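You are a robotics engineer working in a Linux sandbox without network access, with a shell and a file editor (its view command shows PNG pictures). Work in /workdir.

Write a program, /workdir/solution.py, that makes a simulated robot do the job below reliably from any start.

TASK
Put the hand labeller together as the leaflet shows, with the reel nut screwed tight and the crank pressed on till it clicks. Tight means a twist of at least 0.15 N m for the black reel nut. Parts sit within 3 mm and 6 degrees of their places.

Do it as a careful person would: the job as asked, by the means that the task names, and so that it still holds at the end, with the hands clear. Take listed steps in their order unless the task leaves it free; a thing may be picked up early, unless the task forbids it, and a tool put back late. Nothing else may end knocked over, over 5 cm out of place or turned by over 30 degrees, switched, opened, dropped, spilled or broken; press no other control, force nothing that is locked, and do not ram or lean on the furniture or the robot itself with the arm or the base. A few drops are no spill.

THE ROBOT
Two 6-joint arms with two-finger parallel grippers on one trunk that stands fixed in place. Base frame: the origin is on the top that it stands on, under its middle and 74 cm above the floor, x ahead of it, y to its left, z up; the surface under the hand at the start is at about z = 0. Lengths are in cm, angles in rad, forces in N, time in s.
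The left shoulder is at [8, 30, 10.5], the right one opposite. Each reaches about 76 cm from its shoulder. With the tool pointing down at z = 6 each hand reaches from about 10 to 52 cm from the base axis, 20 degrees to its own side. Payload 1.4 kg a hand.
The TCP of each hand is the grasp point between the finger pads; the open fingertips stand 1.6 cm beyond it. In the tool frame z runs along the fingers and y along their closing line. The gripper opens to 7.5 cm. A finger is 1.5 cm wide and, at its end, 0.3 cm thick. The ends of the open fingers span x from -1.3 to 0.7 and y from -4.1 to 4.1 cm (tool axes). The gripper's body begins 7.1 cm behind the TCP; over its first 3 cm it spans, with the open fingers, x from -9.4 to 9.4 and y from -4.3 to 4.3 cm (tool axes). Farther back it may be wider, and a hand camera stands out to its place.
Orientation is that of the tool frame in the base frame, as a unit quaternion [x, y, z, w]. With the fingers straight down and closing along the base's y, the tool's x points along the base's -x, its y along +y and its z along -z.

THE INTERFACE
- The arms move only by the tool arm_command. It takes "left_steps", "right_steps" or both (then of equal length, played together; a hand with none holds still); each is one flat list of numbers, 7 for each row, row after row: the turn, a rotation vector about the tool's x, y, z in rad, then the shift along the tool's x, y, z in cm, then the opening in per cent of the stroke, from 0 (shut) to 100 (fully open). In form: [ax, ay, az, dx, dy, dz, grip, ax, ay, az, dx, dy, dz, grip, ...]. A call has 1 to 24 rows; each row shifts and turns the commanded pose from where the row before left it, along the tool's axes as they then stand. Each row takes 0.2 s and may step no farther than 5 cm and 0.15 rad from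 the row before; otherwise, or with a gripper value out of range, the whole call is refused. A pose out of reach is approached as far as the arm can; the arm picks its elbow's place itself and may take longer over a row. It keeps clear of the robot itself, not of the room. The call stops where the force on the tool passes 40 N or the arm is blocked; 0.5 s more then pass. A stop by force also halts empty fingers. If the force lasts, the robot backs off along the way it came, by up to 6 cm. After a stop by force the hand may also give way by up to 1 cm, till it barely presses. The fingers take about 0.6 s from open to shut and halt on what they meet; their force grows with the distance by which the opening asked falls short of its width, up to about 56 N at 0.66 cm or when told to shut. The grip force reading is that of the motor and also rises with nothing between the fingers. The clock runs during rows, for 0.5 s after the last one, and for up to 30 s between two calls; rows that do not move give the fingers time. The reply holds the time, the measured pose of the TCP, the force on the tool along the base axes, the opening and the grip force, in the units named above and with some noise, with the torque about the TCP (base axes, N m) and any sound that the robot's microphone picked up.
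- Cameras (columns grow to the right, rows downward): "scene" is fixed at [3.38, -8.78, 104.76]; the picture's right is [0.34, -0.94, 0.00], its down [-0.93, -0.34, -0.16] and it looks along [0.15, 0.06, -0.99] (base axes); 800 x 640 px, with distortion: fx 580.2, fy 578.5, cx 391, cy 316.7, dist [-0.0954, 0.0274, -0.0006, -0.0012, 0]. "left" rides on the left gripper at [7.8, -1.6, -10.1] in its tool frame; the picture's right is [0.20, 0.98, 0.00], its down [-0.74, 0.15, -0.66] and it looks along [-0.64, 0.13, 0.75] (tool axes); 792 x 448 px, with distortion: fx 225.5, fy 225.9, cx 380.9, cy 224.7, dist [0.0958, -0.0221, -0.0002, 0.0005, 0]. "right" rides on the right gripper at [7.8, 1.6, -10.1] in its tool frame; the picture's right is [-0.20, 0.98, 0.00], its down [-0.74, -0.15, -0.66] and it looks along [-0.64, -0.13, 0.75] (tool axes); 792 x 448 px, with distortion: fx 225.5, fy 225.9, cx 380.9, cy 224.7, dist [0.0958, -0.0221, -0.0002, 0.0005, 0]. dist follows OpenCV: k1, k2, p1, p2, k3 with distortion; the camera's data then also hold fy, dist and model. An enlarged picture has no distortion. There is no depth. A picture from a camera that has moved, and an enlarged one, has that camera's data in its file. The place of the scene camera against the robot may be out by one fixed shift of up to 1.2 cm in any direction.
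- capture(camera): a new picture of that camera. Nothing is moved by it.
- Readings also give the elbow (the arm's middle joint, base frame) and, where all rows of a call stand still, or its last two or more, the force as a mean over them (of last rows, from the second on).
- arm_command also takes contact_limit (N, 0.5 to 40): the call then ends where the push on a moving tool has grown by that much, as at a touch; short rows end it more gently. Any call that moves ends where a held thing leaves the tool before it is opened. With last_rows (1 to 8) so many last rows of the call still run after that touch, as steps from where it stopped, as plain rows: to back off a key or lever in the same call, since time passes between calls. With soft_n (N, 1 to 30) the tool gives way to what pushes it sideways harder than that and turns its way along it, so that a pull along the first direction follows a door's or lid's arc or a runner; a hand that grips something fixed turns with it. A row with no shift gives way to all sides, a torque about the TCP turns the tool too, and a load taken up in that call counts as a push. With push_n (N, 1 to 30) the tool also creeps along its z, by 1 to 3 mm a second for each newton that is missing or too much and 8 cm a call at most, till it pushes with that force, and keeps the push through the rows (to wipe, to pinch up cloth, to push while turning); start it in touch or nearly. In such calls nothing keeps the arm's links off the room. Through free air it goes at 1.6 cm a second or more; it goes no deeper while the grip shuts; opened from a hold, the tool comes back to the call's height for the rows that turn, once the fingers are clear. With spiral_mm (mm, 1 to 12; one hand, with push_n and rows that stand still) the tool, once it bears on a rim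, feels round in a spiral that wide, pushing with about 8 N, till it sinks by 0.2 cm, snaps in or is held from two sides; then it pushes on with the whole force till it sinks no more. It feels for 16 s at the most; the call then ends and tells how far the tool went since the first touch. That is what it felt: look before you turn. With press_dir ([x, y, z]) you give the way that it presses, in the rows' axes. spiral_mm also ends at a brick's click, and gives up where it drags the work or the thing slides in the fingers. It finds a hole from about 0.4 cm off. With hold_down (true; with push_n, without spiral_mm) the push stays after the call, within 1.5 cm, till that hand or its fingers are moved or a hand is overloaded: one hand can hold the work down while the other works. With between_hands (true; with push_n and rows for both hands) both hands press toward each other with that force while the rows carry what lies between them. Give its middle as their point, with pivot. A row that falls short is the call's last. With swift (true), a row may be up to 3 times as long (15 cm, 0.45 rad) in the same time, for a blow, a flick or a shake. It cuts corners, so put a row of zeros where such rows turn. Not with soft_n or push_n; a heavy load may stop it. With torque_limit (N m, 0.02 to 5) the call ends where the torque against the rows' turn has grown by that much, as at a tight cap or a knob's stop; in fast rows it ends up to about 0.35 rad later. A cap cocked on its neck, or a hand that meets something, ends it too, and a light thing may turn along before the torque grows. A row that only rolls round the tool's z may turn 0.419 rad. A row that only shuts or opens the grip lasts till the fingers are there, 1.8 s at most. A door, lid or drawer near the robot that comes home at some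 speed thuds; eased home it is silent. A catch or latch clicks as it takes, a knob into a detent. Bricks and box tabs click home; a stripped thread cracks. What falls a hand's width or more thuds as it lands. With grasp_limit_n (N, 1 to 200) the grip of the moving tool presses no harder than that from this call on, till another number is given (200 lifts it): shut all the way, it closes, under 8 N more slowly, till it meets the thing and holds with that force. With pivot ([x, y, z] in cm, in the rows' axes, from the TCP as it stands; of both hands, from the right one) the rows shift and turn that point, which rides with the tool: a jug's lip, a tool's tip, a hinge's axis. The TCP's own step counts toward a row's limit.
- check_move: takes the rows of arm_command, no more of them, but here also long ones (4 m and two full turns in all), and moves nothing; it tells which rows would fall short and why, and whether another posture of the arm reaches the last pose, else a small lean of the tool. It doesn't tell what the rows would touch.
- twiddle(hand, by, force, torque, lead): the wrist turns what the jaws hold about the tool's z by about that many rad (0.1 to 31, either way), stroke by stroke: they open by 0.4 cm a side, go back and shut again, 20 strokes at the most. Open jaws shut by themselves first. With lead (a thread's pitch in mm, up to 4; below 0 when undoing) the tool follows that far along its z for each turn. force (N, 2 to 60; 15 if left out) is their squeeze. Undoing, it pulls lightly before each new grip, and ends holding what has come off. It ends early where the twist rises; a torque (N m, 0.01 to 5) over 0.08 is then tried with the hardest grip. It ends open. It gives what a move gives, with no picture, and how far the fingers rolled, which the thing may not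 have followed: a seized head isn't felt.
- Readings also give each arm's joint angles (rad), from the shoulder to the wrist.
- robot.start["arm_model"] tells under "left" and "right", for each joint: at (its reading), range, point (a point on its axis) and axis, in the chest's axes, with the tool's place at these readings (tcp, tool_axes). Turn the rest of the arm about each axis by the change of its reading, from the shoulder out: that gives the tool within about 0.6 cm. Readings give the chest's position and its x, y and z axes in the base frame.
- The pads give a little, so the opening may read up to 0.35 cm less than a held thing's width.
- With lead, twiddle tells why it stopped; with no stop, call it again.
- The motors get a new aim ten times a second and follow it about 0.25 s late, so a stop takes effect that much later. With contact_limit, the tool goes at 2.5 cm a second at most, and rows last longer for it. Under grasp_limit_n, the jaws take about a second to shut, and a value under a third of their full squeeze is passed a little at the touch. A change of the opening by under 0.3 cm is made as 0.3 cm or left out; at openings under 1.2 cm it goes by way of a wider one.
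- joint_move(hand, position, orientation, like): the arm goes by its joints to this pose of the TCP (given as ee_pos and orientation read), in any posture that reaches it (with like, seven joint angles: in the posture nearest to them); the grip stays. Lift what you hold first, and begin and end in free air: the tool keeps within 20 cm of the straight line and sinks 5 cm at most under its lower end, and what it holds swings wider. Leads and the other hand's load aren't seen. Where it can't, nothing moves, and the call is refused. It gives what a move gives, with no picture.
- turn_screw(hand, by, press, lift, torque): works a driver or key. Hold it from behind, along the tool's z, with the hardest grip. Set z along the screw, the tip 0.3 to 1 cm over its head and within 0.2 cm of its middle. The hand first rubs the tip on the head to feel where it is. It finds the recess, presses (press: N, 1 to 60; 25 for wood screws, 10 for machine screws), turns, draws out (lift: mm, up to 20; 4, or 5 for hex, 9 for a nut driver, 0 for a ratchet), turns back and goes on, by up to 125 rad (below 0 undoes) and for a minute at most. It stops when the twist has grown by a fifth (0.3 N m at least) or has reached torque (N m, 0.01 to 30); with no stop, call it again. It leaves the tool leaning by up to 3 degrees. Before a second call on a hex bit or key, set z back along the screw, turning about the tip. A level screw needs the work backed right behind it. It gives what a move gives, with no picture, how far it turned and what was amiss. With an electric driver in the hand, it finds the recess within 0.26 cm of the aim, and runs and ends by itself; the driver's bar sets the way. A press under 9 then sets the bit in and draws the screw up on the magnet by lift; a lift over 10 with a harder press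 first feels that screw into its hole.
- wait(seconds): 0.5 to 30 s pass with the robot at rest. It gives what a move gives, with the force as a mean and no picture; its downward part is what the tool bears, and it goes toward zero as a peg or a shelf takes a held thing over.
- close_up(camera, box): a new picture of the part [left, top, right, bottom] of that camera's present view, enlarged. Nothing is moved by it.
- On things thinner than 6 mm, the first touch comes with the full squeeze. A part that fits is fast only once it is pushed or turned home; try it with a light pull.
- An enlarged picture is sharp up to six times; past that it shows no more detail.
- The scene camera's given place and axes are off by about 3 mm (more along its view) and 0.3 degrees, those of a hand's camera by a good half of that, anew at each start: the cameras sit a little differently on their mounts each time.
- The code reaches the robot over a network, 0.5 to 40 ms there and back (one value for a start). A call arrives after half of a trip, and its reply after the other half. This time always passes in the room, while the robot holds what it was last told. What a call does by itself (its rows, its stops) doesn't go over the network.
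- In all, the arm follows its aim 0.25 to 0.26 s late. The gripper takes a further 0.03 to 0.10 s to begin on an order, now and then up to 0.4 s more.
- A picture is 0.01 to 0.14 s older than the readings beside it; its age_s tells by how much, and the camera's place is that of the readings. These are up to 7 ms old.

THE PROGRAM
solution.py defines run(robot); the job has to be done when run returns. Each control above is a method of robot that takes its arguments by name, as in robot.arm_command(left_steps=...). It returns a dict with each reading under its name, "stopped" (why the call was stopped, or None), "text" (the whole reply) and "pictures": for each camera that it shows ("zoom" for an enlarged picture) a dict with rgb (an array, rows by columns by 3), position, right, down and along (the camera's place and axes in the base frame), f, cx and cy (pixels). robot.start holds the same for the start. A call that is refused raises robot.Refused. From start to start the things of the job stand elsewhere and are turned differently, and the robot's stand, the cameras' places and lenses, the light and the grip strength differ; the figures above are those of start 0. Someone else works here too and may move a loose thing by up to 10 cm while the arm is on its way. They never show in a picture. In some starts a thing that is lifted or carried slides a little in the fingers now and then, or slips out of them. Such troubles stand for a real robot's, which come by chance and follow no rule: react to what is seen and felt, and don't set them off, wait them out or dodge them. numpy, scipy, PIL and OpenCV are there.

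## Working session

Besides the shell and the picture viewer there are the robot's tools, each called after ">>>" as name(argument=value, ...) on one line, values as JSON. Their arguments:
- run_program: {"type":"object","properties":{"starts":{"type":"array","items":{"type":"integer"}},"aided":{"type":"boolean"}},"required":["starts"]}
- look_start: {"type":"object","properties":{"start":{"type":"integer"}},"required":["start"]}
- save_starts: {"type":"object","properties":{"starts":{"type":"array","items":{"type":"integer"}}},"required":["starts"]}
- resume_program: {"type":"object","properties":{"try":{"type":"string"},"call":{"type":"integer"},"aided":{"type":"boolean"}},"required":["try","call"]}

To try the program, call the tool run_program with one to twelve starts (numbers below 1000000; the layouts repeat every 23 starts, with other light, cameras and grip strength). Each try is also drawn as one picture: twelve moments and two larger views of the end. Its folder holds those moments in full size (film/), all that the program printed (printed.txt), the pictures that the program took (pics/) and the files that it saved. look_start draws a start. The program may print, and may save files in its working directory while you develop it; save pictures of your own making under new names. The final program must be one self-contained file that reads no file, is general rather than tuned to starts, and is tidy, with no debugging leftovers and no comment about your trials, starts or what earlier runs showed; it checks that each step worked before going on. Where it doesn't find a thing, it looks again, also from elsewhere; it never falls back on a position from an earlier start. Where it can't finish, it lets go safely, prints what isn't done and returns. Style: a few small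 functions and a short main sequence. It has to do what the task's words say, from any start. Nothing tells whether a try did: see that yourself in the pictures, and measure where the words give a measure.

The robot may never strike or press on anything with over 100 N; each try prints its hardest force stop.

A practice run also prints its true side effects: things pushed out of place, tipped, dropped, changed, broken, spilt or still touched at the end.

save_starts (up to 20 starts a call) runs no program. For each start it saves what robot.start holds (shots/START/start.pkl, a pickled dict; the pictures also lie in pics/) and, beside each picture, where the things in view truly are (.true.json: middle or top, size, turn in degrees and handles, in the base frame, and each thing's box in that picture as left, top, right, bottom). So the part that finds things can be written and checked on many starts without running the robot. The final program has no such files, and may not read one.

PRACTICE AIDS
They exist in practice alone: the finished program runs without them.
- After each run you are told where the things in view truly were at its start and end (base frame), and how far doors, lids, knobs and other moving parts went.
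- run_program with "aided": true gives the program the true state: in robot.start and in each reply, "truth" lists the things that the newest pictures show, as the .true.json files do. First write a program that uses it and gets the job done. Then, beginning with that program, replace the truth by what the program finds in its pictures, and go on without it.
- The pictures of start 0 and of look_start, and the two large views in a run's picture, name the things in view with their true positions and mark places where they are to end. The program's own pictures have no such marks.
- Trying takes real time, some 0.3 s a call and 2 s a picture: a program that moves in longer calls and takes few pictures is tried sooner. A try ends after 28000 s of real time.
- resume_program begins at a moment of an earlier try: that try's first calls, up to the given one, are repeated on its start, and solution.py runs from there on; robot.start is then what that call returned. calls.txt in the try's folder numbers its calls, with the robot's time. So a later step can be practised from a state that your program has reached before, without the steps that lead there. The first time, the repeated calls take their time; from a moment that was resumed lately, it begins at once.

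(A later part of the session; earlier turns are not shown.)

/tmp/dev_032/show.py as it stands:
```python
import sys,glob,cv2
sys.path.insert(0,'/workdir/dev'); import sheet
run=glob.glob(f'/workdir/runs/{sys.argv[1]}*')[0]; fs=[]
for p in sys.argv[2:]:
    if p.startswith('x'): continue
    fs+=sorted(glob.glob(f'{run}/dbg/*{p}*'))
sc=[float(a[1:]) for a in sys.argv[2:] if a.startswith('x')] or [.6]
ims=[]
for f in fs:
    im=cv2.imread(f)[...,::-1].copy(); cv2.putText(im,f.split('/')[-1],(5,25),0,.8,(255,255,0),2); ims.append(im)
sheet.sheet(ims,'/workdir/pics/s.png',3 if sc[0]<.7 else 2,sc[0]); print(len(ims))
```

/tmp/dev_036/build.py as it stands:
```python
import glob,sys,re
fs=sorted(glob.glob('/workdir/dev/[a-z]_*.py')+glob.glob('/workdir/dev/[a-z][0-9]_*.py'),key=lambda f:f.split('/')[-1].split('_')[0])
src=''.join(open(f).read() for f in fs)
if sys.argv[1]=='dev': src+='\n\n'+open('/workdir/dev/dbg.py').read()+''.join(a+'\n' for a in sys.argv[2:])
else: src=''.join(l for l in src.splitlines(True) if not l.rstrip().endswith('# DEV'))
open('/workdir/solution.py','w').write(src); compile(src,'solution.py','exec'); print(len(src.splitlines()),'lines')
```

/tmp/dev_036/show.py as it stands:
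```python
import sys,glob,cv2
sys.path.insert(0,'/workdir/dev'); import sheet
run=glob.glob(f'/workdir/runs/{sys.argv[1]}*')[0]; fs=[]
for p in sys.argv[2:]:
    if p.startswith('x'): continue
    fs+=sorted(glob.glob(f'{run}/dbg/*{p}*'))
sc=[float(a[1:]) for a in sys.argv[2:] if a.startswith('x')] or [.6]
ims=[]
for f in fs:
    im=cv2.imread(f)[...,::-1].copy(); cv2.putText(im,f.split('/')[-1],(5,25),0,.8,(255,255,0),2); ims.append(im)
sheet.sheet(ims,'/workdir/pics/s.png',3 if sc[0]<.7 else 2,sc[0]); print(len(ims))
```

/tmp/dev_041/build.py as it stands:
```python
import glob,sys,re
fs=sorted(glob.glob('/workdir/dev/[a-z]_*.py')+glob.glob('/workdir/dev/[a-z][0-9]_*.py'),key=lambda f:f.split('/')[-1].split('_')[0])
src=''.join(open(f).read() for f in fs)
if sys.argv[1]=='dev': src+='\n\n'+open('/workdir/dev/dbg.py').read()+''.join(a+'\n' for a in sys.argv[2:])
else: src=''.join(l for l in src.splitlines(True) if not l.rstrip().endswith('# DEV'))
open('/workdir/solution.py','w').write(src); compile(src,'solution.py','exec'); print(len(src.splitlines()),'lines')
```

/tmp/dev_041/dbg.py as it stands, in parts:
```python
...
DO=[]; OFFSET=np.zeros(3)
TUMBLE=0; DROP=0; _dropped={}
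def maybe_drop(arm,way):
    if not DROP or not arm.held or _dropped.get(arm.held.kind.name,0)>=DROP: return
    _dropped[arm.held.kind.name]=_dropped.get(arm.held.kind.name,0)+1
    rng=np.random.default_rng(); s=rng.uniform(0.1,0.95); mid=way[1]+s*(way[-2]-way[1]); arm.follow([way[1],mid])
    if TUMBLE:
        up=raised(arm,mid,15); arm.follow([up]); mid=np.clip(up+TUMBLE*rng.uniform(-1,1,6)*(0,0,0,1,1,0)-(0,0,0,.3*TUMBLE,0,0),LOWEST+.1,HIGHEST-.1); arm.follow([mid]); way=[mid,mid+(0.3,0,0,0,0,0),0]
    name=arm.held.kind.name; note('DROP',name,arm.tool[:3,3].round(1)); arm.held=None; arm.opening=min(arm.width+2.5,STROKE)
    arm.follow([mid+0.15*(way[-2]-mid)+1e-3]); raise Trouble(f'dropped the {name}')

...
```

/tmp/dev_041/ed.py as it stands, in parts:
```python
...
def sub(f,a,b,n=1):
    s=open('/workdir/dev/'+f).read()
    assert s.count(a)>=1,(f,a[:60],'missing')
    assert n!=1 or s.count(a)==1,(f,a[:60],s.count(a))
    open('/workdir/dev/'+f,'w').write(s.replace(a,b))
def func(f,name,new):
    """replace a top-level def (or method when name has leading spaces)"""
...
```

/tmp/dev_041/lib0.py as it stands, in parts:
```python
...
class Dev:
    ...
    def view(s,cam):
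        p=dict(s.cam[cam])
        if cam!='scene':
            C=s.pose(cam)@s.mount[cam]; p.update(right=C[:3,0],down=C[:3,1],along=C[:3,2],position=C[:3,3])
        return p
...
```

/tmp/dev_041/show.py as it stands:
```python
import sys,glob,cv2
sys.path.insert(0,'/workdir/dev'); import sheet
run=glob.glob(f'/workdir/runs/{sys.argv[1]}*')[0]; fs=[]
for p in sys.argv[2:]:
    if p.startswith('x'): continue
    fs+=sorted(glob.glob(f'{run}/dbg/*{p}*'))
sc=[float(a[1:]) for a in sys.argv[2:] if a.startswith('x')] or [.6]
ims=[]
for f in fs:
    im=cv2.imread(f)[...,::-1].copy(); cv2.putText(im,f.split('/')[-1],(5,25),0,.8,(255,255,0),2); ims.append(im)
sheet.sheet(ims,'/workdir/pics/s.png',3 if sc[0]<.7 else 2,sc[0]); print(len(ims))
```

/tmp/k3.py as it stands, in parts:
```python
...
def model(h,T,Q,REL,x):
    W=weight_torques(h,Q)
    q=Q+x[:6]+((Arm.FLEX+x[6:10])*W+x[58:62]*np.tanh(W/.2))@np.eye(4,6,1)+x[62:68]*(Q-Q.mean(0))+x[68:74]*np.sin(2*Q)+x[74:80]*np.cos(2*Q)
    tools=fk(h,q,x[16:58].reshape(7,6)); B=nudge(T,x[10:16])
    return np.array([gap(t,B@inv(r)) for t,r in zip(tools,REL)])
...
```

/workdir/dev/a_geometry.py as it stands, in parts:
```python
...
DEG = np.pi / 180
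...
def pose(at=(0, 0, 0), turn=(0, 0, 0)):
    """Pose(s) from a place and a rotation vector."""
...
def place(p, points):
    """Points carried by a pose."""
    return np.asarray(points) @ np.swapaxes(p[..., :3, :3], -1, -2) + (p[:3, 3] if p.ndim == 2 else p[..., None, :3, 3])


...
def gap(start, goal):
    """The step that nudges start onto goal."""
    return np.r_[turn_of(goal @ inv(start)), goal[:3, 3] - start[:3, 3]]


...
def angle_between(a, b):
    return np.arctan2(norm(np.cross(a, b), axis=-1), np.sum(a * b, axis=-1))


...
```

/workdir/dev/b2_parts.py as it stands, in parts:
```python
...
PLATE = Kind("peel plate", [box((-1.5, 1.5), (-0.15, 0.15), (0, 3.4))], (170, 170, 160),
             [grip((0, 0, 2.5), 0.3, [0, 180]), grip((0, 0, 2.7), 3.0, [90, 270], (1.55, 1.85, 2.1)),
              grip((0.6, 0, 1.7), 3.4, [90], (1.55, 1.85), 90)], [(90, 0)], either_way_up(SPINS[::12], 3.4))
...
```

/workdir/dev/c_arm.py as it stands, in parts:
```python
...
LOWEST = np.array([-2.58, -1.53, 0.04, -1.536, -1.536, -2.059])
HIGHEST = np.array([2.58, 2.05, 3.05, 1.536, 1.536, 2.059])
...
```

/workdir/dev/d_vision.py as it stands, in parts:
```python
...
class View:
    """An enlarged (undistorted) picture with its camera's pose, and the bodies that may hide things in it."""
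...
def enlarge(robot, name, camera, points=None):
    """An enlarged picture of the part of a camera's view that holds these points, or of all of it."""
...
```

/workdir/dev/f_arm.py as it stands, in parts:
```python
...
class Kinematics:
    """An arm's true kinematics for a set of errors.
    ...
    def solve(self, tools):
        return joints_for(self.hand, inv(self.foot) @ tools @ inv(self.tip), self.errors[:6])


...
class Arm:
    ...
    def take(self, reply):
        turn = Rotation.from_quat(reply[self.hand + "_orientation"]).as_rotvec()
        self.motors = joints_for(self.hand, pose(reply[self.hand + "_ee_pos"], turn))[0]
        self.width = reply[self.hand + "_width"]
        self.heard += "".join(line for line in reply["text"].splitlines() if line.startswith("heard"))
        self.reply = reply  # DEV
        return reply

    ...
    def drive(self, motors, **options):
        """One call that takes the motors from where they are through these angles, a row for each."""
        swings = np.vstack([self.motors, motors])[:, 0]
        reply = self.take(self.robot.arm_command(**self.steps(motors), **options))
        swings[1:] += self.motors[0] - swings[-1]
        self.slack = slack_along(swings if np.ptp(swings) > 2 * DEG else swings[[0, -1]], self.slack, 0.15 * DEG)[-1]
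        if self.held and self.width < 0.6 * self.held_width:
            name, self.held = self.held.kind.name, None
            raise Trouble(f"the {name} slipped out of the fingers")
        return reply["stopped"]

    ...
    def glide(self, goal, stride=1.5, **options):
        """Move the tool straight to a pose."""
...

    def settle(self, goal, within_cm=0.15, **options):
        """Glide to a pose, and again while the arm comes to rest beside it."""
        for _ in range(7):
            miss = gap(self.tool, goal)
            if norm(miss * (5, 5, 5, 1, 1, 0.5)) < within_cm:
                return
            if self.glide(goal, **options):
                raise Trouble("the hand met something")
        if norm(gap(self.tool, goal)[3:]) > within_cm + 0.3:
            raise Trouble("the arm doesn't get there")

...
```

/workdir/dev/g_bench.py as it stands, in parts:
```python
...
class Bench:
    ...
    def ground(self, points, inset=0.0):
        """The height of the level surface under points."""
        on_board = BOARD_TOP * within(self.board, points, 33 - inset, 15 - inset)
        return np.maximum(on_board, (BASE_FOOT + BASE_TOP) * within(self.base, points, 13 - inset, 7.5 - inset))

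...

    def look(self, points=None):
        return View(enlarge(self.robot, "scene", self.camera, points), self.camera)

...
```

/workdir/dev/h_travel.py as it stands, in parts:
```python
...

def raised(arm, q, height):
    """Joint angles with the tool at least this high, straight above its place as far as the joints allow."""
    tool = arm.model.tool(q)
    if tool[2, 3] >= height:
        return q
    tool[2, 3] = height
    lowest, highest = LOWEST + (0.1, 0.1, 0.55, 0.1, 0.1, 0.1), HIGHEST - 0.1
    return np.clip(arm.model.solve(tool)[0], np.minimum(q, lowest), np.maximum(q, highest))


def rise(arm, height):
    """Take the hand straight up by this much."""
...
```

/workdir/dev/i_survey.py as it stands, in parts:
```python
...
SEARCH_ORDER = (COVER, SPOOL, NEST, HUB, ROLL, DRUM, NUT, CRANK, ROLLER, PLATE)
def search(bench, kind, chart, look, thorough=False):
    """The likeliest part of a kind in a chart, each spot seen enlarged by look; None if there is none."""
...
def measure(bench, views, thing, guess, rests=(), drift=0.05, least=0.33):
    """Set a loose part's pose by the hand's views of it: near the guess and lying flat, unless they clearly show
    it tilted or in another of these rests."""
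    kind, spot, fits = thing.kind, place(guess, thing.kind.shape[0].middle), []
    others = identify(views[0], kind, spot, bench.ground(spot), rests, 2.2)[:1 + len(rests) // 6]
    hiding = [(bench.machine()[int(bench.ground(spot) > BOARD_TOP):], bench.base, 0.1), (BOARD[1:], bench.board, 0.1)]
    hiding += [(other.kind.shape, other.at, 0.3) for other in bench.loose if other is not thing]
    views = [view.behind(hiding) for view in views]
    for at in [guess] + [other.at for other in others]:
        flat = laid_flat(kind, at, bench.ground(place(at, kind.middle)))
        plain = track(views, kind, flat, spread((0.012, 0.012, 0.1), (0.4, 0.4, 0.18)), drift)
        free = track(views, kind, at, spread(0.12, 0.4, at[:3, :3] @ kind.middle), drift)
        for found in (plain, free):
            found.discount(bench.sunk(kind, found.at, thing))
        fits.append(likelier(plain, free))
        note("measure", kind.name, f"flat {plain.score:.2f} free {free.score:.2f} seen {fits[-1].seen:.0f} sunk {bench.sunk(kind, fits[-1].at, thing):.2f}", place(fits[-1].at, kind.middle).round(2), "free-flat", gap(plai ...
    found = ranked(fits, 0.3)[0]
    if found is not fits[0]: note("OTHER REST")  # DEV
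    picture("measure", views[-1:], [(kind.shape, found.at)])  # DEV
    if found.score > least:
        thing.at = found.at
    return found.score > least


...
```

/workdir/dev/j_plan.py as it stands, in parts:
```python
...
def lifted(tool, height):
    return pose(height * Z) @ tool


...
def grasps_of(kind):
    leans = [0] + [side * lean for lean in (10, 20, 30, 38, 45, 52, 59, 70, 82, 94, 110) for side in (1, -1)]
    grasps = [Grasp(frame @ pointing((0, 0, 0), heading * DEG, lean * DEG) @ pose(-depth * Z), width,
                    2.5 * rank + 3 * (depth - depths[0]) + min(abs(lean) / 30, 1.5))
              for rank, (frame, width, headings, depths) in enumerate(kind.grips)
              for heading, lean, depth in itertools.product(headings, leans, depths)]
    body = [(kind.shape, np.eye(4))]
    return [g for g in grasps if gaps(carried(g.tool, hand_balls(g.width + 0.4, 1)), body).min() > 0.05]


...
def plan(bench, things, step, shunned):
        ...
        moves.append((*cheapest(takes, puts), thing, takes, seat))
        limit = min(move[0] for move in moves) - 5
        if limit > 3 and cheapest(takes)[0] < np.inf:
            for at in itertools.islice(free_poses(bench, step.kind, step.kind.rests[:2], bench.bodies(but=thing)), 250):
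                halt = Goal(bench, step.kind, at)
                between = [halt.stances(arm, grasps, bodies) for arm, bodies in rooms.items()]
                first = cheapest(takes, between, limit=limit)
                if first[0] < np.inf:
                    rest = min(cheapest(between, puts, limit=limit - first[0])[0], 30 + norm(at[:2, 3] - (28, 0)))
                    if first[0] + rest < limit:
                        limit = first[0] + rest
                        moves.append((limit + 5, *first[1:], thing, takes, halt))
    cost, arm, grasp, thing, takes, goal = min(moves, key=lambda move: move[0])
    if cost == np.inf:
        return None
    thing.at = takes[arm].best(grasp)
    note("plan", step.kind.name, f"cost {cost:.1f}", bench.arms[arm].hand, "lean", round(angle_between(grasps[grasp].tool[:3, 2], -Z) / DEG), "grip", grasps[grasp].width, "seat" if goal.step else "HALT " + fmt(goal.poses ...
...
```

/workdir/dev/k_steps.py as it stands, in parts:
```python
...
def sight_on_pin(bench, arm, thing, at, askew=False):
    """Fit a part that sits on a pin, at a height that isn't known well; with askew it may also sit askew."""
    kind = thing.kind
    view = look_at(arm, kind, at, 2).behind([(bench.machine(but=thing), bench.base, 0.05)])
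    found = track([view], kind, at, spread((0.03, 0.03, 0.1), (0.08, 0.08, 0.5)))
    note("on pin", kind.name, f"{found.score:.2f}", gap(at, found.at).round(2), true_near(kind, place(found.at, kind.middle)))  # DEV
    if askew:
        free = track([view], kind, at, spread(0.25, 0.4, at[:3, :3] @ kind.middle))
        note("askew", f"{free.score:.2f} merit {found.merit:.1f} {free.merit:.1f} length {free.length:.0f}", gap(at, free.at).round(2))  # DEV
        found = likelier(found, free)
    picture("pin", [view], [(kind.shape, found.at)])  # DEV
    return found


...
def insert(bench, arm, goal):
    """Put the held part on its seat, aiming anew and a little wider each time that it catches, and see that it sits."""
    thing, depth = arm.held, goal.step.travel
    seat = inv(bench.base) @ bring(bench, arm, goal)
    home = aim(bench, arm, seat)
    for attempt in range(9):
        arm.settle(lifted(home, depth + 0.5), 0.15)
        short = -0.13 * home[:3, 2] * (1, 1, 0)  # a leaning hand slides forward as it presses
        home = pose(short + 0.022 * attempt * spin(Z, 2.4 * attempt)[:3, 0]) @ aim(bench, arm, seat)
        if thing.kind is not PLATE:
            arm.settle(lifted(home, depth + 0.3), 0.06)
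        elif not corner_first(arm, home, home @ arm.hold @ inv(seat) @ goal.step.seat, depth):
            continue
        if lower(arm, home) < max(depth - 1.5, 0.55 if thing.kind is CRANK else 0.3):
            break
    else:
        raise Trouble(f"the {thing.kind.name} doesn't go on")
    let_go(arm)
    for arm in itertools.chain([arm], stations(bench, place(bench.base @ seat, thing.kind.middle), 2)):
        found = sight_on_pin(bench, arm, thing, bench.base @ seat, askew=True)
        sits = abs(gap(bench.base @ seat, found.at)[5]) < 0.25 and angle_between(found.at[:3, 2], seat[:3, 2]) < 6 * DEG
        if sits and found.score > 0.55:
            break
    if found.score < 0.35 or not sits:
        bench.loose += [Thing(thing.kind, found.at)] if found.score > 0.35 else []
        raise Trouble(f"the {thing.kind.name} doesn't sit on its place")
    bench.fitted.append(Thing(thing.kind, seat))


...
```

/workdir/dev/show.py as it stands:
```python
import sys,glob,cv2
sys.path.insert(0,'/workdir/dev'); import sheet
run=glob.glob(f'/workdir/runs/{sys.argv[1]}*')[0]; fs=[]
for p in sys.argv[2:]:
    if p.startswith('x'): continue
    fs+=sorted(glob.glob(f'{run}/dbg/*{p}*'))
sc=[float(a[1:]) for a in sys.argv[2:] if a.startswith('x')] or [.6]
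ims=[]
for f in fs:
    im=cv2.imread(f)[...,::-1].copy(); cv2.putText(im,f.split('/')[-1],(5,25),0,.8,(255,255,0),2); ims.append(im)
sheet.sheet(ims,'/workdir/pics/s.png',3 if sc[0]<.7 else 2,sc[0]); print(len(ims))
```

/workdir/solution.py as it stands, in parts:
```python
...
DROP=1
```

```bash
cd /workdir && f() { sed -n "$2,$3p" runs/046_start$1/log.txt | grep -v "${4:-travel\|spot\|park\|changed\|sight\|eased\|\] plate \|\] base}" | sed 's/  */ /g; s/free-flat.*//; s/\[ /[/g; s/ r[0-9]*\]/]/; s/ sunk 0.00//' | cut -c1-130; }; n=$(grep -n "DROP crank" runs/046_start21/log.txt | cut -d: -f1); f 21 $n 99999 | grep -v "None None" | awk 'NR<14 || /TROUBLE|search|plan|shove/' | head -50; python3 dev/summ.py 046_start21 | cut -c1-1500
```

```text
[1537 t1495] DROP crank [30.1 -16.9 10.6]
[1538 t1496] TROUBLE dropped the crank
[1662 t1774] search crank 0.27 [47.87 -0.09 3.94] [-98.2 -115.4 30.9] 
[1667 t1835] measure crank flat 0.04 free 0.05 seen 101 [46.61 1.69 1.87] 
[1667 t1835] measure crank flat 0.12 free 0.19 seen 36 [41.4 6.42 2.81] 
[1667 t1835] measure crank flat 0.09 free 0.09 seen 102 [48.69 0.58 1.82] 
[1667 t1835] measure crank flat 0.07 free 0.03 seen 49 [48.13 6.59 2.87] 
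[1667 t1835] measure crank flat 0.07 free 0.11 seen 54 [48. 6.26 2.82] 
[1667 t1835] measure crank flat 0.23 free 0.12 seen 99 [48.67 1.7 1.83] 
[1667 t1835] measure crank flat 0.06 free 0.12 seen 72 [48.61 5.42 1.82] 
[1667 t1835] measure crank flat 0.04 free 0.06 seen 49 [47.46 7.05 1.84] 
[1667 t1835] measure crank flat 0.26 free 0.14 seen 80 [48.68 4.31 1.83] 
[1667 t1835] measure crank flat 0.04 free 0.04 seen 44 [47.34 7.29 2.82] 
[1693 t2053] TROUBLE the crank isn't to be found
[1851 t2578] search crank 0.28 [32.2 -14.09 4.5 ] [123.7 -119.4 -7.3] 
[1865 t2679] shove right 17.0 [26.2 -15.4 1. ] [1. 0. 0.]
[1875 t2731] plan crank cost 9.1 left lean 52 grip 5.7 seat tilt 41
[2056 t2777] plan crank cost 18.0 right lean 94 grip 5.7 HALT [13.25 2. 1.18] [94. 0. 0.] tilt 6
[2077 t2824] plan crank cost 7.5 right lean 52 grip 5.7 seat tilt 42
046_start21 [2134 t2898 r3825  | 52 roller 1.1r l10.<DROP> [65 dropped the white roller] | 75 roller 1.1r l10...D.82 | 104 roller 1.2r l10...D.82 | 127 nest 1.4r l0.<DROP> [139 dropped the orange nest] | 148 nest 23.3r l10...D.80 | 168 plate 2.1r l20.<DROP> [180 dropped the peel plate]<rest> | 234 plate 12.4l l52 [239 the peel plate isn't where it was]<rest><rest> | 385 plate 8.5r l59 [388 the peel plate isn't where it was]<rest><rest> | 506 plate 1.4r l10...ddddDD.62 | 541 hub 1.3l l10.<DROP> [554 dropped the grey hub] | 563 hub 1.5l l20...D.69 | 586 roll 1.3l l10.<DROP> [597 dropped the label roll] | 606 roll 1.4l l10...dd.D.77 | 643 cover 1.2l l10.<DROP> [655 dropped the red cover] | 664 cover 1.2l l10...D.74 | 687 nut 9.2l l20 HALT.<DROP> [703 dropped the black nut] | 757 nut 46.5l l38 HALT | 802 nut 51.2l l82 HALT..D | 904 nut 49.9l l82 HALT..d | 1012 nut 49.9r l94 HALT..D | 1091 nut 50.4r l94 HALT..D | 1205 nut 13.2l l38 HALT..D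 | 1225 nut 1.8l l0...D.54.64.63 16s.58S.57S | 1362 spool 1.3r l10.<DROP> [1374 dropped the blue spool] | 1446 spool 2.4r l38...D.78 | 1467 drum 2.9r l30.<DROP> [1480 dropped the black drum] | 1489 drum 2.8r l30...dd.D.79 | 1526 crank 7.7r l52F<DROP> [1538 dropped the crank]<rest> [1693 the crank isn't to be found]<rest>dD<rest> | 1875 crank 9.1l l52 | 2056 crank 18.0r l94 HALT..D | 2077 crank 7.5r l52F..D.71.64.67PP.65.61.68.71.60.66
```

```bash
cd /workdir && sed -n '153,175p' runs/046_start5/raw.txt | sed 's/arm_command//; s/_steps//; s/ T\[[^]]*\]//' | cut -c1-260; python3 dev/show.py 046_start5 0155_measure 0157_measure 0164_measure x.5
```

```text
153  {'left': (14, [1.01, 0.65, 0.42, 12.64, -26.44, 24.74], 79)} -> [46.86, 5.12, 34.24] F[-3.0, 1.0, -4.0] w5.89 g0.0 None ["left joints allow a turn about the tool's z of: [1.571, -2.618]"]
154  {'left': (14, [0.89, 0.32, 0.51, 0.26, -24.21, 29.38], 79)} -> [30.42, -15.96, 7.55] F[0.2, 0.6, 0.3] w5.89 g0.0 None ["left joints allow a turn about the tool's z of: [1.047, -2.967]"]
155 close_up {'camera': 'left', 'box': [294, 88, 489, 198]} 
156  {'left': (4, [0.0, -0.02, -0.01, 1.22, 0.62, 1.92], 79)} -> [31.04, -16.11, 5.38] F[2.6, -2.7, 1.0] w5.89 g0.0 None ["left joints allow a turn about the tool's z of: [1.047, -2.967]"]
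157 close_up {'camera': 'left', 'box': [283, 113, 485, 227]} 
158  {'left': (4, [0.01, -0.0, -0.0, 0.92, -0.25, 2.18], 79)} -> [30.79, -16.31, 3.69] F[1.3, -0.2, 9.4] w5.89 g0.0 None ["left joints allow a turn about the tool's z of: [1.222, -2.967]"]
159  {'left': (2, [0.01, 0.0, -0.01, 0.38, -0.0, 0.56], 79)} -> [30.77, -16.33, 3.56] F[-3.3, 8.1, 12.5] w5.86 g0.0 None ["left joints allow a turn about the tool's z of: [1.222, -2.967]"]
160  {'left': (2, [0.01, 0.01, -0.0, 0.37, 0.04, 0.41], 79)} -> [30.75, -16.34, 3.45] F[-2.2, 7.1, 19.7] w5.86 g0.1 None ["left joints allow a turn about the tool's z of: [1.222, -2.967]"]
161  {'left': (1, [0.0, 0.01, 0.0, 0.37, 0.1, 0.28], 79)} -> [30.79, -16.31, 3.38] F[-1.8, 6.6, 24.1] w5.86 g0.1 None ["left joints allow a turn about the tool's z of: [1.047, -2.967]"]
162  {'left': (1, [-0.01, 0.01, 0.0, 0.23, 0.0, 0.29], 79)} -> [30.75, -16.29, 3.25] F[-1.4, 9.2, 25.7] w5.86 g0.1 None ["left joints allow a turn about the tool's z of: [1.047, -2.967]"]
163  {'left': (1, [-0.01, 0.01, 0.01, 0.13, 0.02, 0.19], 79)} -> [30.72, -16.27, 3.02] F[-1.9, 9.1, 27.2] w5.86 g0.1 None ["left joints allow a turn about the tool's z of: [1.047, -2.967]"]
164 close_up {'camera': 'left', 'box': [270, 142, 493, 268]} 
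165  {'left': (1, [0.0, 0.0, 0.0, 0.0, 0.0, 0.0], 79)} -> [30.72, -16.27, 3.01] F[-2.9, 8.8, 24.6] w5.86 g0.1 None ["left joints allow a turn about the tool's z of: [1.047, -2.967]"]
166  {'left': (12, [0.2, 0.17, -0.13, 2.17, -2.82, -1.36], 79)} -> [29.63, -13.87, 3.67] F[0.5, 0.9, 26.7] w5.86 g0.1 None ["left joints allow a turn about the tool's z of: [1.047, -0.349]"]
167  {'right': (1, [0.0, 0.0, 0.0, 0.0, 0.0, 0.0], 91)} -> [31.6, -32.31, 55.48] F[-0.4, 0.0, -0.3] w6.85 g0.0 None ["right joints allow a turn about the tool's z of: [1.745, -1.745]"]
168  {'right': (1, [0.0, 0.0, 0.0, 0.0, 0.0, 0.0], 91)} -> [31.6, -32.31, 55.48] F[0.6, -0.4, 0.1] w6.85 g0.2 None ["right joints allow a turn about the tool's z of: [1.745, -1.745]"]
169  {'left': (14, [-0.9, -0.46, -0.56, 2.9, 19.48, -32.0], 79)} -> [29.99, -12.25, 3.53] F[-3.0, 5.4, -0.2] w5.89 g0.0 stopped in row 4 (left hand): the force on the tool passed its limit at 40 N (the readings are from after the stop); the commanded pose is n
170  {'left': (1, [0.0, 0.0, 0.0, 0.0, 0.0, 0.0], 79)} -> [29.96, -12.21, 3.53] F[-3.7, 4.4, 0.8] w5.89 g0.0 None ["left joints allow a turn about the tool's z of: [1.047, -0.175]", 'stops so far: 1, the hardest at 40 N']
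171  {'left': (10, [0.02, 0.02, -0.01, 0.75, -0.43, 0.25], 79)} -> [29.9, -12.2, 3.44] F[-1.3, 3.1, 6.2] w5.89 g0.1 stopped in row 6 (left hand): the force on the tool passed its limit at 53 N (the readings are from after the stop); the commanded pose is now t
172  {'right': (1, [0.0, 0.0, 0.0, 0.0, 0.0, 0.0], 91)} -> [31.6, -32.31, 55.47] F[0.4, 0.1, 0.3] w6.85 g0.0 None ["right joints allow a turn about the tool's z of: [1.745, -1.92]", 'stops so far: 2, the hardest at 53 N']
173  {'right': (1, [0.0, 0.0, 0.0, 0.0, 0.0, 0.0], 91)} -> [31.6, -32.31, 55.47] F[0.2, 0.8, 0.3] w6.85 g0.0 None ["right joints allow a turn about the tool's z of: [1.745, -1.92]", 'stops so far: 2, the hardest at 53 N']
174  {'left': (14, [-0.97, -0.51, -0.52, 1.28, 20.99, -32.65], 79)} -> [47.7, 6.77, 30.58] F[3.5, -0.2, 3.2] w5.89 g0.0 None ["left joints allow a turn about the tool's z of: [1.571, -2.618]", 'stops so far: 2, the hardest at 53 N']
175  {'left': (14, [-0.98, -0.81, -0.43, -12.95, 23.61, -28.58], 79)} -> [31.73, 32.67, 53.21] F[0.8, -1.1, 1.5] w5.89 g0.1 None ["left joints allow a turn about the tool's z of: [1.745, -1.92]", 'stops so far: 2, the hardest at 53 N']
3
```

View /workdir/pics/s.png

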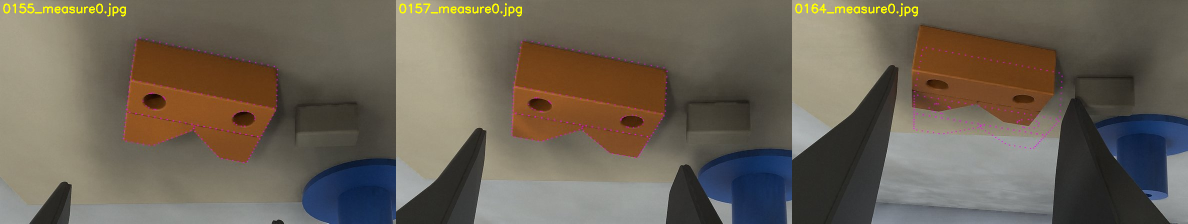

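```bash
cd /workdir && cat dev/c_arm.py | sed -n '1,75p'; cat dev/core.py
```

```text
# ---------------------------------------------------------------- the arm's kinematics and bulk

HANDS = ("left", "right")
SIDE = {"left": 1, "right": -1}
SHOULDER = {hand: np.array([6.0, 30.0 * side, 10.5]) for hand, side in SIDE.items()}
LINKS = [((0, 0, 0), Z), ((2, 0, 0), Y), ((0, 0, 26.4), Y), ((-6, 0, 24.5), Y), ((0, 0, 7.4), X), ((0, 0, 0), Z)]
MASSES = [(1, (0, 0, 13), 1.5), (2, (-5, 0, 13), 1.0), (3, (-2, 0, 4), 0.45), (4, (0, 0, 2), 0.4), (5, (1, 0, 7), 0.7)]
TOOL = pose((4.4, 0, 16.65))
LOWEST = np.array([-2.58, -1.53, 0.04, -1.536, -1.536, -2.059])
HIGHEST = np.array([2.58, 2.05, 3.05, 1.536, 1.536, 2.059])
STROKE = 7.5


def link_poses(hand, q):
    """The frames of the six joints and of the tool, for joint angles (... x 6)."""
    frames = [pose(SHOULDER[hand])]
    for k, (offset, axis) in enumerate(LINKS):
        frames.append(frames[-1] @ pose(offset, np.multiply.outer(q[..., k], axis)))
    return frames[1:] + [frames[-1] @ TOOL]


def joints_for(hand, tool, offsets=0.0):
    """Joint angles for tool pose(s), and how far (rad) they stay from every limit; below zero: out of reach."""
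    wrist = (tool @ inv(TOOL))[..., :3, 3] - SHOULDER[hand]
    swing = np.arctan2(wrist[..., 1], wrist[..., 0])
    local = spin(Z, -swing) @ tool
    pitch = np.arctan2(local[..., 0, 2], local[..., 2, 2]) % (2 * np.pi)
    yaw = -np.arcsin(np.clip(local[..., 1, 2], -1, 1))
    rest = spin(X, -yaw) @ spin(Y, -pitch) @ local
    out = np.hypot(wrist[..., 0], wrist[..., 1]) - 2 - 7.4 * np.sin(pitch)
    up = wrist[..., 2] - 7.4 * np.cos(pitch)
    upper, fore = 26.4, np.hypot(6, 24.5)
    cosine = (out ** 2 + up ** 2 - upper ** 2 - fore ** 2) / (2 * upper * fore)
    bend = np.arccos(np.clip(cosine, -1, 1))
    lift = np.arctan2(out, up) - np.arctan2(fore * np.sin(bend), upper + fore * np.cos(bend))
    elbow = bend + np.arctan2(6, 24.5)
    q = np.stack([swing, lift, elbow, pitch - lift - elbow, yaw, np.arctan2(rest[..., 1, 0], rest[..., 0, 0])], -1)
    return q, np.minimum(np.minimum(q - offsets - LOWEST, HIGHEST - q + offsets).min(-1), 2 * (0.97 - cosine))


def weight_torques(hand, q):
    """What the arm's own weight asks of joints two to five (N m)."""
    frames, torques = link_poses(hand, q), np.zeros(q.shape)
    for link, middle, mass in MASSES:
        for joint in range(1, link + 1):
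            lever = (frames[link] @ np.r_[middle, 1])[..., :3] - frames[joint][..., :3, 3]
            axis = frames[joint][..., :3, :3] @ LINKS[joint][1]
            torques[..., joint] += np.sum(np.cross(lever, -0.0981 * mass * Z) * axis, -1)
    return torques[..., 1:5]


def pointing(at, heading, lean=0.0):
    """Tool pose(s) with the fingers down, the camera behind them as seen along heading, leaning that way by lean."""
    return pose(at) @ spin(Z, heading) @ spin(Y, np.pi - lean)


def finger_shape(width):
    """Both fingers as the hand's camera sees them, in the tool's frame."""
    outline = (-0.57, 1.58), (0.52, 1.58), (1.1, -5.8), (-5.4, -5.8), (-1.96, 0)
    pad = [(x, y, z) for x, z in outline for y in (0, 0.12)]
    knee = [(x, y, -1.14) for x in (0.71, -2.4) for y in (0.12, 0.61)]
    tip = [(x, y, z) for x, z in ((-0.55, 1.58), (0.5, 1.58), (-1.76, 0)) for y in (0.12, 0.29)]
    root = [(x, y, z) for x in (-4.9, 1.08) for y in (0.12, 2.35) for z in (-5.8, -6.5)]
    fingers = [Solid(np.add(points, (0, width / 2 + 0.015, 0)) * (1, side, 1), weight)
               for side in (1, -1) for points, weight in ((pad, 1), (tip + knee, 1), (knee + root, 0))]
    return fingers + [box((-9, 1.3), (-4.6, 4.6), (-10, -6.7), weight=0)]


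def hand_balls(width, side):
    """Balls (x, y, z, radius) that fill the gripper and its camera, in the tool's frame."""
    balls = []
    for z in (1.58, 1.1, 0.6, 0, -0.7, -1.5, -2.4, -3.4, -4.4, -5.3, -6.2):
        back = np.interp(z, (-6.2, -5.3, -3.6, 0, 1.58), (-8, -6, -4.2, -2, -0.6))
import glob as _g
for _f in sorted(_g.glob('/workdir/dev/[a-z]_*.py')+_g.glob('/workdir/dev/[a-z][0-9]_*.py'),key=lambda f:f.split('/')[-1].split('_')[0])+['/workdir/dev/dbg.py']: exec(compile(open(_f).read(),_f.split('/')[-1],'exec'))
```

```bash
cd /workdir && f() { sed -n "$2,$3p" runs/046_start$1/log.txt | grep -v "${4:-travel\|spot\|park\|changed\|sight\|eased\|\] plate \|\] base}" | sed 's/  */ /g; s/free-flat.*//; s/\[ /[/g; s/ r[0-9]*\]/]/; s/ sunk 0.00//' | cut -c1-140; }; n=$(grep -n "DROP black nut" runs/046_start21/log.txt | cut -d: -f1); f 21 $n $((n+190)) | grep "search\|plan\|aside\|gripped" | head -24; cat > /tmp/f.py <<'E'
import glob,re,numpy as np
fz=[];big=[]
for f in glob.glob('runs/04[125]_*/raw.txt'):
    for l in open(f):
        if ' arm_command ' not in l or 'push_n' in l or 'contact_limit' in l or 'torque_limit' in l: continue
        m=re.search(r'F\[(.*?)\]',l); F=eval(m[1]); fz.append(F[2])
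        if F[2]>11: big.append(f.split('/')[1]+' '+re.sub(r' T\[.*','',l.strip())[:150])
print(len(fz),np.percentile(fz,[0.1,1,50,99,99.9]))
print('\n'.join(big[:30]),len(big))
E
python3 /tmp/f.py
```

```text
[715 t842] search black nut 0.55 [29.97 -1.77 3.72] [50.4 -91.7 -87.6] 
[757 t842] plan black nut cost 46.5 left lean 38 grip 2.6 HALT [27. 27. 0.8] [0. 0. 0.] tilt 57
[802 t862] plan black nut cost 51.2 left lean 82 grip 2.6 HALT [15.65 -0. 1.3 ] [69.3 -69.3 -69.3] tilt 17
[809 t885] gripped 2.46 30.3 [-0. -0. 0. 0.03 -0.01 -0.15]
[816 t891] aside black nut 0.0 [15.65 -0. 1.3 ] [0. -90. -0.]
[904 t895] plan black nut cost 49.9 left lean 82 grip 2.6 HALT [15.65 -0. 1.3 ] [69.3 -69.3 -69.3] tilt 8
[912 t913] gripped 2.46 31.1 [0. 0. -0. 0.02 -0. -0.13]
[919 t918] aside black nut 0.0 [15.65 -0. 1.3 ] [0. -90. -0.]
[1012 t923] plan black nut cost 49.9 right lean 94 grip 2.6 HALT [15.65 -0. 1.3 ] [69.3 -69.3 -69.3] tilt 4
[1027 t956] gripped 2.46 30.7 [-0. 0. -0. 0.03 -0.02 -0.02]
[1032 t961] aside black nut 0.0 [15.65 -0. 1.3 ] [0. -90. -0.]
[1091 t965] plan black nut cost 50.4 right lean 94 grip 2.6 HALT [15.46 -0.46 1.3 ] [41.8 -100.8 -100.8] tilt 4
[1103 t992] gripped 2.43 31.8 [-0. 0. -0. -0.1 0.03 0.05]
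[1109 t999] aside black nut 0.0 [15.46 -0.46 1.3 ] [-100.8 41.8 100.8]
[1205 t1003] plan black nut cost 13.2 left lean 38 grip 2.6 HALT [24. 24. 0.8] [0. 0. 0.] tilt 54
[1214 t1032] gripped 2.48 31.8 [0. 0. 0. -0.03 0.05 -0.05]
[1222 t1042] aside black nut 0.0 [24. 24. 0.8] [-0. -0. -135.]
[1225 t1046] plan black nut cost 1.8 left lean 0 grip 2.6 seat tilt 0
[1232 t1057] gripped 2.48 31.8 [-0. 0. 0. -0.02 0. -0.19]
[1362 t1301] plan blue spool cost 1.3 right lean 10 grip 2.2 seat tilt 11
[1370 t1315] gripped 2.08 31.0 [-0. 0. -0. 0.07 -0.04 -0.07]
[1386 t1328] search blue spool 0.38 None None
[1391 t1328] search blue spool 0.38 None None
[1397 t1333] search blue spool 0.38 None None
10108 [-3.5893 -2.7     0.1     4.     30.4037]
042_start43 726 arm_command {'right_steps': (4, [-0.0, -0.0, 0.01, -0.73, 0.54, 1.93], 41)} -> [20.28, -12.67, 4.19] F[-3.9, -1.0, 17.9]
042_start43 727 arm_command {'right_steps': (4, [-0.03, -0.13, 0.01, -2.19, 0.72, 0.8], 41)} -> [18.27, -12.46, 2.1] F[-0.4, -2.6, 13.9]
042_start43 728 arm_command {'right_steps': (1, [0.01, 0.02, 0.0, 0.41, -0.18, -0.14], 41)} -> [18.37, -12.56, 2.1] F[-4.2, -2.8, 16.1]
042_start46 1432 arm_command {'right_steps': (4, [0.0, -0.0, 0.01, 0.44, -0.09, 2.54], 0)} -> [26.3, -23.1, 3.34] F[-0.3, 0.6, 17.2]
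042_start46 1433 arm_command {'right_steps': (1, [-0.01, -0.0, 0.0, -0.06, 0.31, 0.15], 0)} -> [26.31, -23.11, 3.26] F[-2.1, 0.7, 20.5]
042_start46 1434 arm_command {'right_steps': (1, [-0.01, -0.01, 0.0, 0.0, 0.35, 0.05], 0)} -> [26.27, -23.01, 3.22] F[-1.8, -0.4, 23.3]
042_start46 1435 arm_command {'right_steps': (1, [-0.0, -0.0, 0.0, -0.11, 0.31, 0.04], 0)} -> [26.29, -23.05, 3.1] F[-4.8, -0.8, 19.8]
042_start46 1436 arm_command {'right_steps': (1, [-0.01, -0.01, 0.01, -0.1, 0.33, -0.09], 0)} -> [26.38, -22.98, 3.25] F[-4.7, -1.0, 20.5]
042_start46 1437 arm_command {'right_steps': (1, [-0.01, 0.0, 0.01, -0.13, 0.17, 0.07], 0)} -> [26.4, -23.1, 3.21] F[-3.2, 0.1, 23.6]
042_start46 1438 arm_command {'right_steps': (1, [-0.01, -0.0, -0.0, 0.04, 0.27, -0.02], 0)} -> [26.41, -23.05, 3.15] F[-3.9, -0.9, 25.7]
042_start46 1446 arm_command {'right_steps': (4, [-0.01, -0.01, 0.01, -1.32, -0.03, 1.81], 96)} -> [26.09, -24.01, 2.99] F[2.3, -3.9, 11.6]
042_start46 1447 arm_command {'right_steps': (2, [0.01, -0.03, -0.01, -0.59, 0.11, 0.44], 96)} -> [26.08, -23.83, 2.87] F[6.0, -7.4, 16.8]
042_start46 1448 arm_command {'right_steps': (2, [0.01, -0.03, -0.01, -0.64, -0.01, 0.26], 96)} -> [26.06, -23.8, 2.75] F[5.5, -8.4, 19.0]
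042_start46 1449 arm_command {'right_steps': (2, [-0.0, -0.03, 0.01, -0.66, -0.05, 0.11], 96)} -> [26.09, -23.87, 2.69] F[5.6, -3.3, 19.6]
042_start46 1450 arm_command {'right_steps': (2, [0.01, -0.03, 0.0, -0.57, -0.03, 0.09], 96)} -> [26.17, -23.89, 2.72] F[2.5, -2.9, 19.6]
042_start46 1451 arm_command {'right_steps': (2, [0.01, -0.02, 0.01, -0.53, -0.08, 0.16], 96)} -> [26.18, -23.91, 2.69] F[1.9, -1.5, 22.2]
042_start46 1452 arm_command {'right_steps': (2, [0.01, -0.02, 0.0, -0.5, -0.07, 0.15], 96)} -> [26.09, -23.94, 2.6] F[4.6, -0.1, 23.9]
042_start46 1455 arm_command {'right_steps': (1, [0.0, 0.0, 0.0, 0.0, 0.0, 0.0], 97)} -> [26.08, -23.93, 2.6] F[3.5, -1.4, 24.1]
042_start46 1468 arm_command {'right_steps': (3, [0.01, -0.05, -0.01, -1.19, 0.11, 0.66], 41)} -> [28.31, -23.32, 2.98] F[7.4, -9.4, 23.6]
042_start46 1469 arm_command {'right_steps': (3, [0.01, -0.06, -0.01, -1.22, 0.17, 0.34], 41)} -> [28.35, -23.3, 2.95] F[9.0, -11.6, 26.7]
042_start46 1470 arm_command {'right_steps': (3, [-0.0, -0.05, -0.0, -1.27, 0.09, 0.29], 41)} -> [28.41, -23.38, 2.89] F[6.4, -6.4, 29.5]
042_start46 1471 arm_command {'right_steps': (3, [-0.01, -0.05, -0.01, -1.15, 0.09, 0.29], 41)} -> [28.38, -23.4, 2.81] F[6.0, -6.5, 33.9]
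042_start46 1472 arm_command {'right_steps': (3, [0.01, -0.05, -0.01, -1.03, 0.16, 0.28], 41)} -> [28.4, -23.43, 2.73] F[8.1, -7.9, 36.6]
042_start46 1473 arm_command {'right_steps': (2, [0.0, -0.05, -0.0, -0.96, 0.15, 0.23], 41)} -> [28.39, -23.43, 2.65] F[6.8, -5.9, 37.4]
042_start46 1476 arm_command {'right_steps': (1, [0.0, 0.0, 0.0, 0.0, 0.0, 0.0], 41)} -> [28.39, -23.42, 2.65] F[6.1, -5.7, 37.7]
042_start46 1489 arm_command {'right_steps': (2, [0.01, -0.03, -0.0, -0.72, -0.03, 0.38], 96)} -> [26.12, -23.82, 2.95] F[3.2, -3.5, 14.4]
042_start46 1490 arm_command {'right_steps': (2, [0.02, -0.04, -0.01, -0.63, 0.0, 0.32], 96)} -> [26.15, -23.79, 2.84] F[4.2, -7.7, 19.6]
042_start46 1491 arm_command {'right_steps': (2, [0.01, -0.03, 0.0, -0.57, -0.05, 0.24], 96)} -> [26.05, -23.82, 2.77] F[4.3, -7.0, 20.4]
042_start46 1492 arm_command {'right_steps': (2, [0.01, -0.03, 0.0, -0.57, 0.04, 0.15], 96)} -> [26.07, -23.83, 2.75] F[4.4, -6.5, 23.1]
042_start46 1493 arm_command {'right_steps': (2, [0.0, -0.03, -0.0, -0.54, 0.03, 0.15], 96)} -> [26.05, -23.87, 2.72] F[5.4, -6.4, 24.4] 59
```

```bash
cd /workdir && cat dev/ed.py && cat > /tmp/ed1.py <<'E'
exec(open('/workdir/dev/ed.py').read())
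sub('j_plan.py', "for lean in (10, 20, 30, 38, 45, 52, 59, 70, 82, 94, 110) for side in (1, -1)]",
    "for lean in (10, 20, 30, 38, 45, 52, 59, 70, 82, 94, 110, 135) for side in (1, -1)]")
sub('j_plan.py', "30 + norm(at[:2, 3] - (28, 0)))", "55 + norm(at[:2, 3] - (28, 0)))")
sub('g_bench.py', '''    def look(self, points=None):
        return View(enlarge(self.robot, "scene"''', '''    def grounded(self, view, kind, at):
        """A part's pose, moved a little along the line of sight if it reaches under the ground."""
        points, ray = place(at, kind.points), view.camera[:3, 3] - place(at, kind.middle)
        return pose(np.clip((self.ground(points, 0.4) - points[:, 2]).max(), 0, 0.6) * ray / ray[2]) @ at

    def look(self, points=None):
        return View(enlarge(self.robot, "scene"''')
sub('i_survey.py', '''        for found in (plain, free):
''', '''        for found in (plain, free):
            if kind is PLATE:  # its bright face is smaller than its outline, which makes it seem farther off
                found.at = bench.grounded(views[-1], kind, found.at)
''')
sub('k_steps.py', "    if askew:\n", "    if askew and found.score < 0.6:\n")
sub('k_steps.py', "sits = abs(gap(bench.base @ seat, found.at)[5]) < 0.25 and angle_between(found.at[:3, 2], seat[:3, 2]) < 6 * DEG",
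    "height, tilt = gap(bench.base @ seat, found.at)[5], angle_between(found.at[:3, 2], seat[:3, 2])\n        sits = -0.45 < height < 0.25 and tilt < 6 * DEG")
func('h_travel.py', 'raised', '''def raised(arm, q, height):
    """Joint angles with the tool at least this high: straight above its place or, out of reach, by the shoulder."""
    tool = arm.model.tool(q)
    if tool[2, 3] >= height:
        return q
    tool[2, 3] = height
    lowest, highest = LOWEST + (0.1, 0.1, 0.55, 0.1, 0.1, 0.1), HIGHEST - 0.1
    q = np.clip(arm.model.solve(tool)[0], np.minimum(q, lowest), np.maximum(q, highest))
    lifts = q - np.outer(np.arange(0, 0.6, 0.01), np.eye(6)[1])
    return lifts[np.argmax(arm.model.tool(lifts)[:, 2, 3] > height - 0.2)]
''')
sub('f_arm.py', '''        self.width = reply[self.hand + "_width"]
''', '''        self.width, self.push = reply[self.hand + "_width"], reply[self.hand + "_force"][2]
''')
sub('f_arm.py', '''        for _ in range(7):
            miss = gap(self.tool, goal)''', '''        most = max(self.push, 0) + 15
        for _ in range(7):
            miss = gap(self.tool, goal)''')
sub('f_arm.py', "            if self.glide(goal, **options):\n", "            if self.glide(goal) or self.push > most:\n")
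sub('f_arm.py', "def settle(self, goal, within_cm=0.15, **options):", "def settle(self, goal, within_cm):")
E
python3 /tmp/ed1.py; grep -n "settle(" dev/[a-m]_*.py | cut -c1-140
```

```text
import sys
def sub(f,a,b,n=1):
    s=open('/workdir/dev/'+f).read()
    assert s.count(a)>=1,(f,a[:60],'missing')
    assert n!=1 or s.count(a)==1,(f,a[:60],s.count(a))
    open('/workdir/dev/'+f,'w').write(s.replace(a,b))
def func(f,name,new):
    """replace a top-level def (or method when name has leading spaces)"""
    import re
    s=open('/workdir/dev/'+f).read(); ind=len(name)-len(name.lstrip())
    m=re.search(r'^'+' '*ind+r'(def|class) '+name.strip()+r'\b',s,re.M); assert m,(f,name)
    e=re.search(r'\n+(?=^ {0,%d}\S)'%ind,s[m.end():],re.M)
    end=m.end()+e.start() if e else len(s.rstrip('\n'))
    new=new.strip('\n')
    if new: s=s[:m.start()]+new+s[end:]
    else: s=s[:m.start()].rstrip('\n')+s[end:]
    open('/workdir/dev/'+f,'w').write(s)
dev/f_arm.py:152:    def settle(self, goal, within_cm):
dev/k_steps.py:46:        arm.settle(lifted(thing.at @ grasp.tool, height), closeness)
dev/k_steps.py:54:    arm.settle(thing.at @ grasp.tool, 0.15)
dev/k_steps.py:119:    arm.settle(lifted(at @ inv(arm.hold), 0.6), 0.2)
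dev/k_steps.py:150:        arm.settle(tool(corner, -0.6, across, 0.25), 0.12)
dev/k_steps.py:167:        arm.settle(lifted(home, depth + 0.5), 0.15)
dev/k_steps.py:171:            arm.settle(lifted(home, depth + 0.3), 0.06)
dev/l_finish.py:39:        arm.settle(lifted(at @ grasp.tool, height), 0.3)
dev/l_finish.py:44:    arm.settle(at @ grasp.tool, 0.12)
```

```bash
cd /workdir && cat > /tmp/t.py <<'E'
exec(open('/workdir/dev/core.py').read())
class A: pass
a=A(); a.model=Kinematics('left',Kinematics.USUAL)
q=np.array([-1.01,0.89,0.77,1.13,0.41,0.85]); q=a.model.solve(lifted(a.model.tool(q),-5))[0]
print(q,a.model.tool(q)[:3,3])
for h in (5,7,9,12,17,23): r=raised(a,q,h); print(h,r,a.model.tool(r)[:3,3])
print([(k.name,len(grasps_of(k))) for k in SEARCH_ORDER])
E
python3 /tmp/t.py; python3 - <<'E'
exec(open('/workdir/dev/ed.py').read())
sub('dbg.py',"TUMBLE=0; DROP=0;","ONLY_DROP=None; TUMBLE=0; DROP=0;")
sub('dbg.py',"    _dropped[arm.held.kind.name]=_dropped.get","    if ONLY_DROP and arm.held.kind.name.split()[-1] not in ONLY_DROP: return\n    _dropped[arm.held.kind.name]=_dropped.get")
E
python3 dev/build.py dev "DROP=2; ONLY_DROP=['plate']; DO=['roller','nest','plate']"
```

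```text
[-1.011  0.873  1.     0.917  0.409  0.848] [ 31.344 -16.788   2.584]
5 [-1.011  0.872  0.905  1.012  0.41   0.849] [ 31.344 -16.788   5.   ]
7 [-1.01   0.884  0.805  1.101  0.41   0.85 ] [ 31.344 -16.788   7.   ]
9 [-1.01   0.913  0.671  1.207  0.41   0.85 ] [ 31.344 -16.788   9.   ]
12 [-1.009  0.881  0.59   1.436  0.41   0.851] [ 29.149 -13.3    11.851]
17 [-1.007  0.771  0.59   1.436  0.411  0.853] [ 28.9   -12.921  17.003]
23 [-1.005  0.635  0.59   1.436  0.412  0.855] [ 28.173 -11.797  23.242]
[('red cover', 30), ('blue spool', 36), ('orange nest', 100), ('grey hub', 32), ('label roll', 50), ('black drum', 64), ('black nut', 50), ('crank', 674), ('white roller', 50), ('peel plate', 300)]
2104 lines
```

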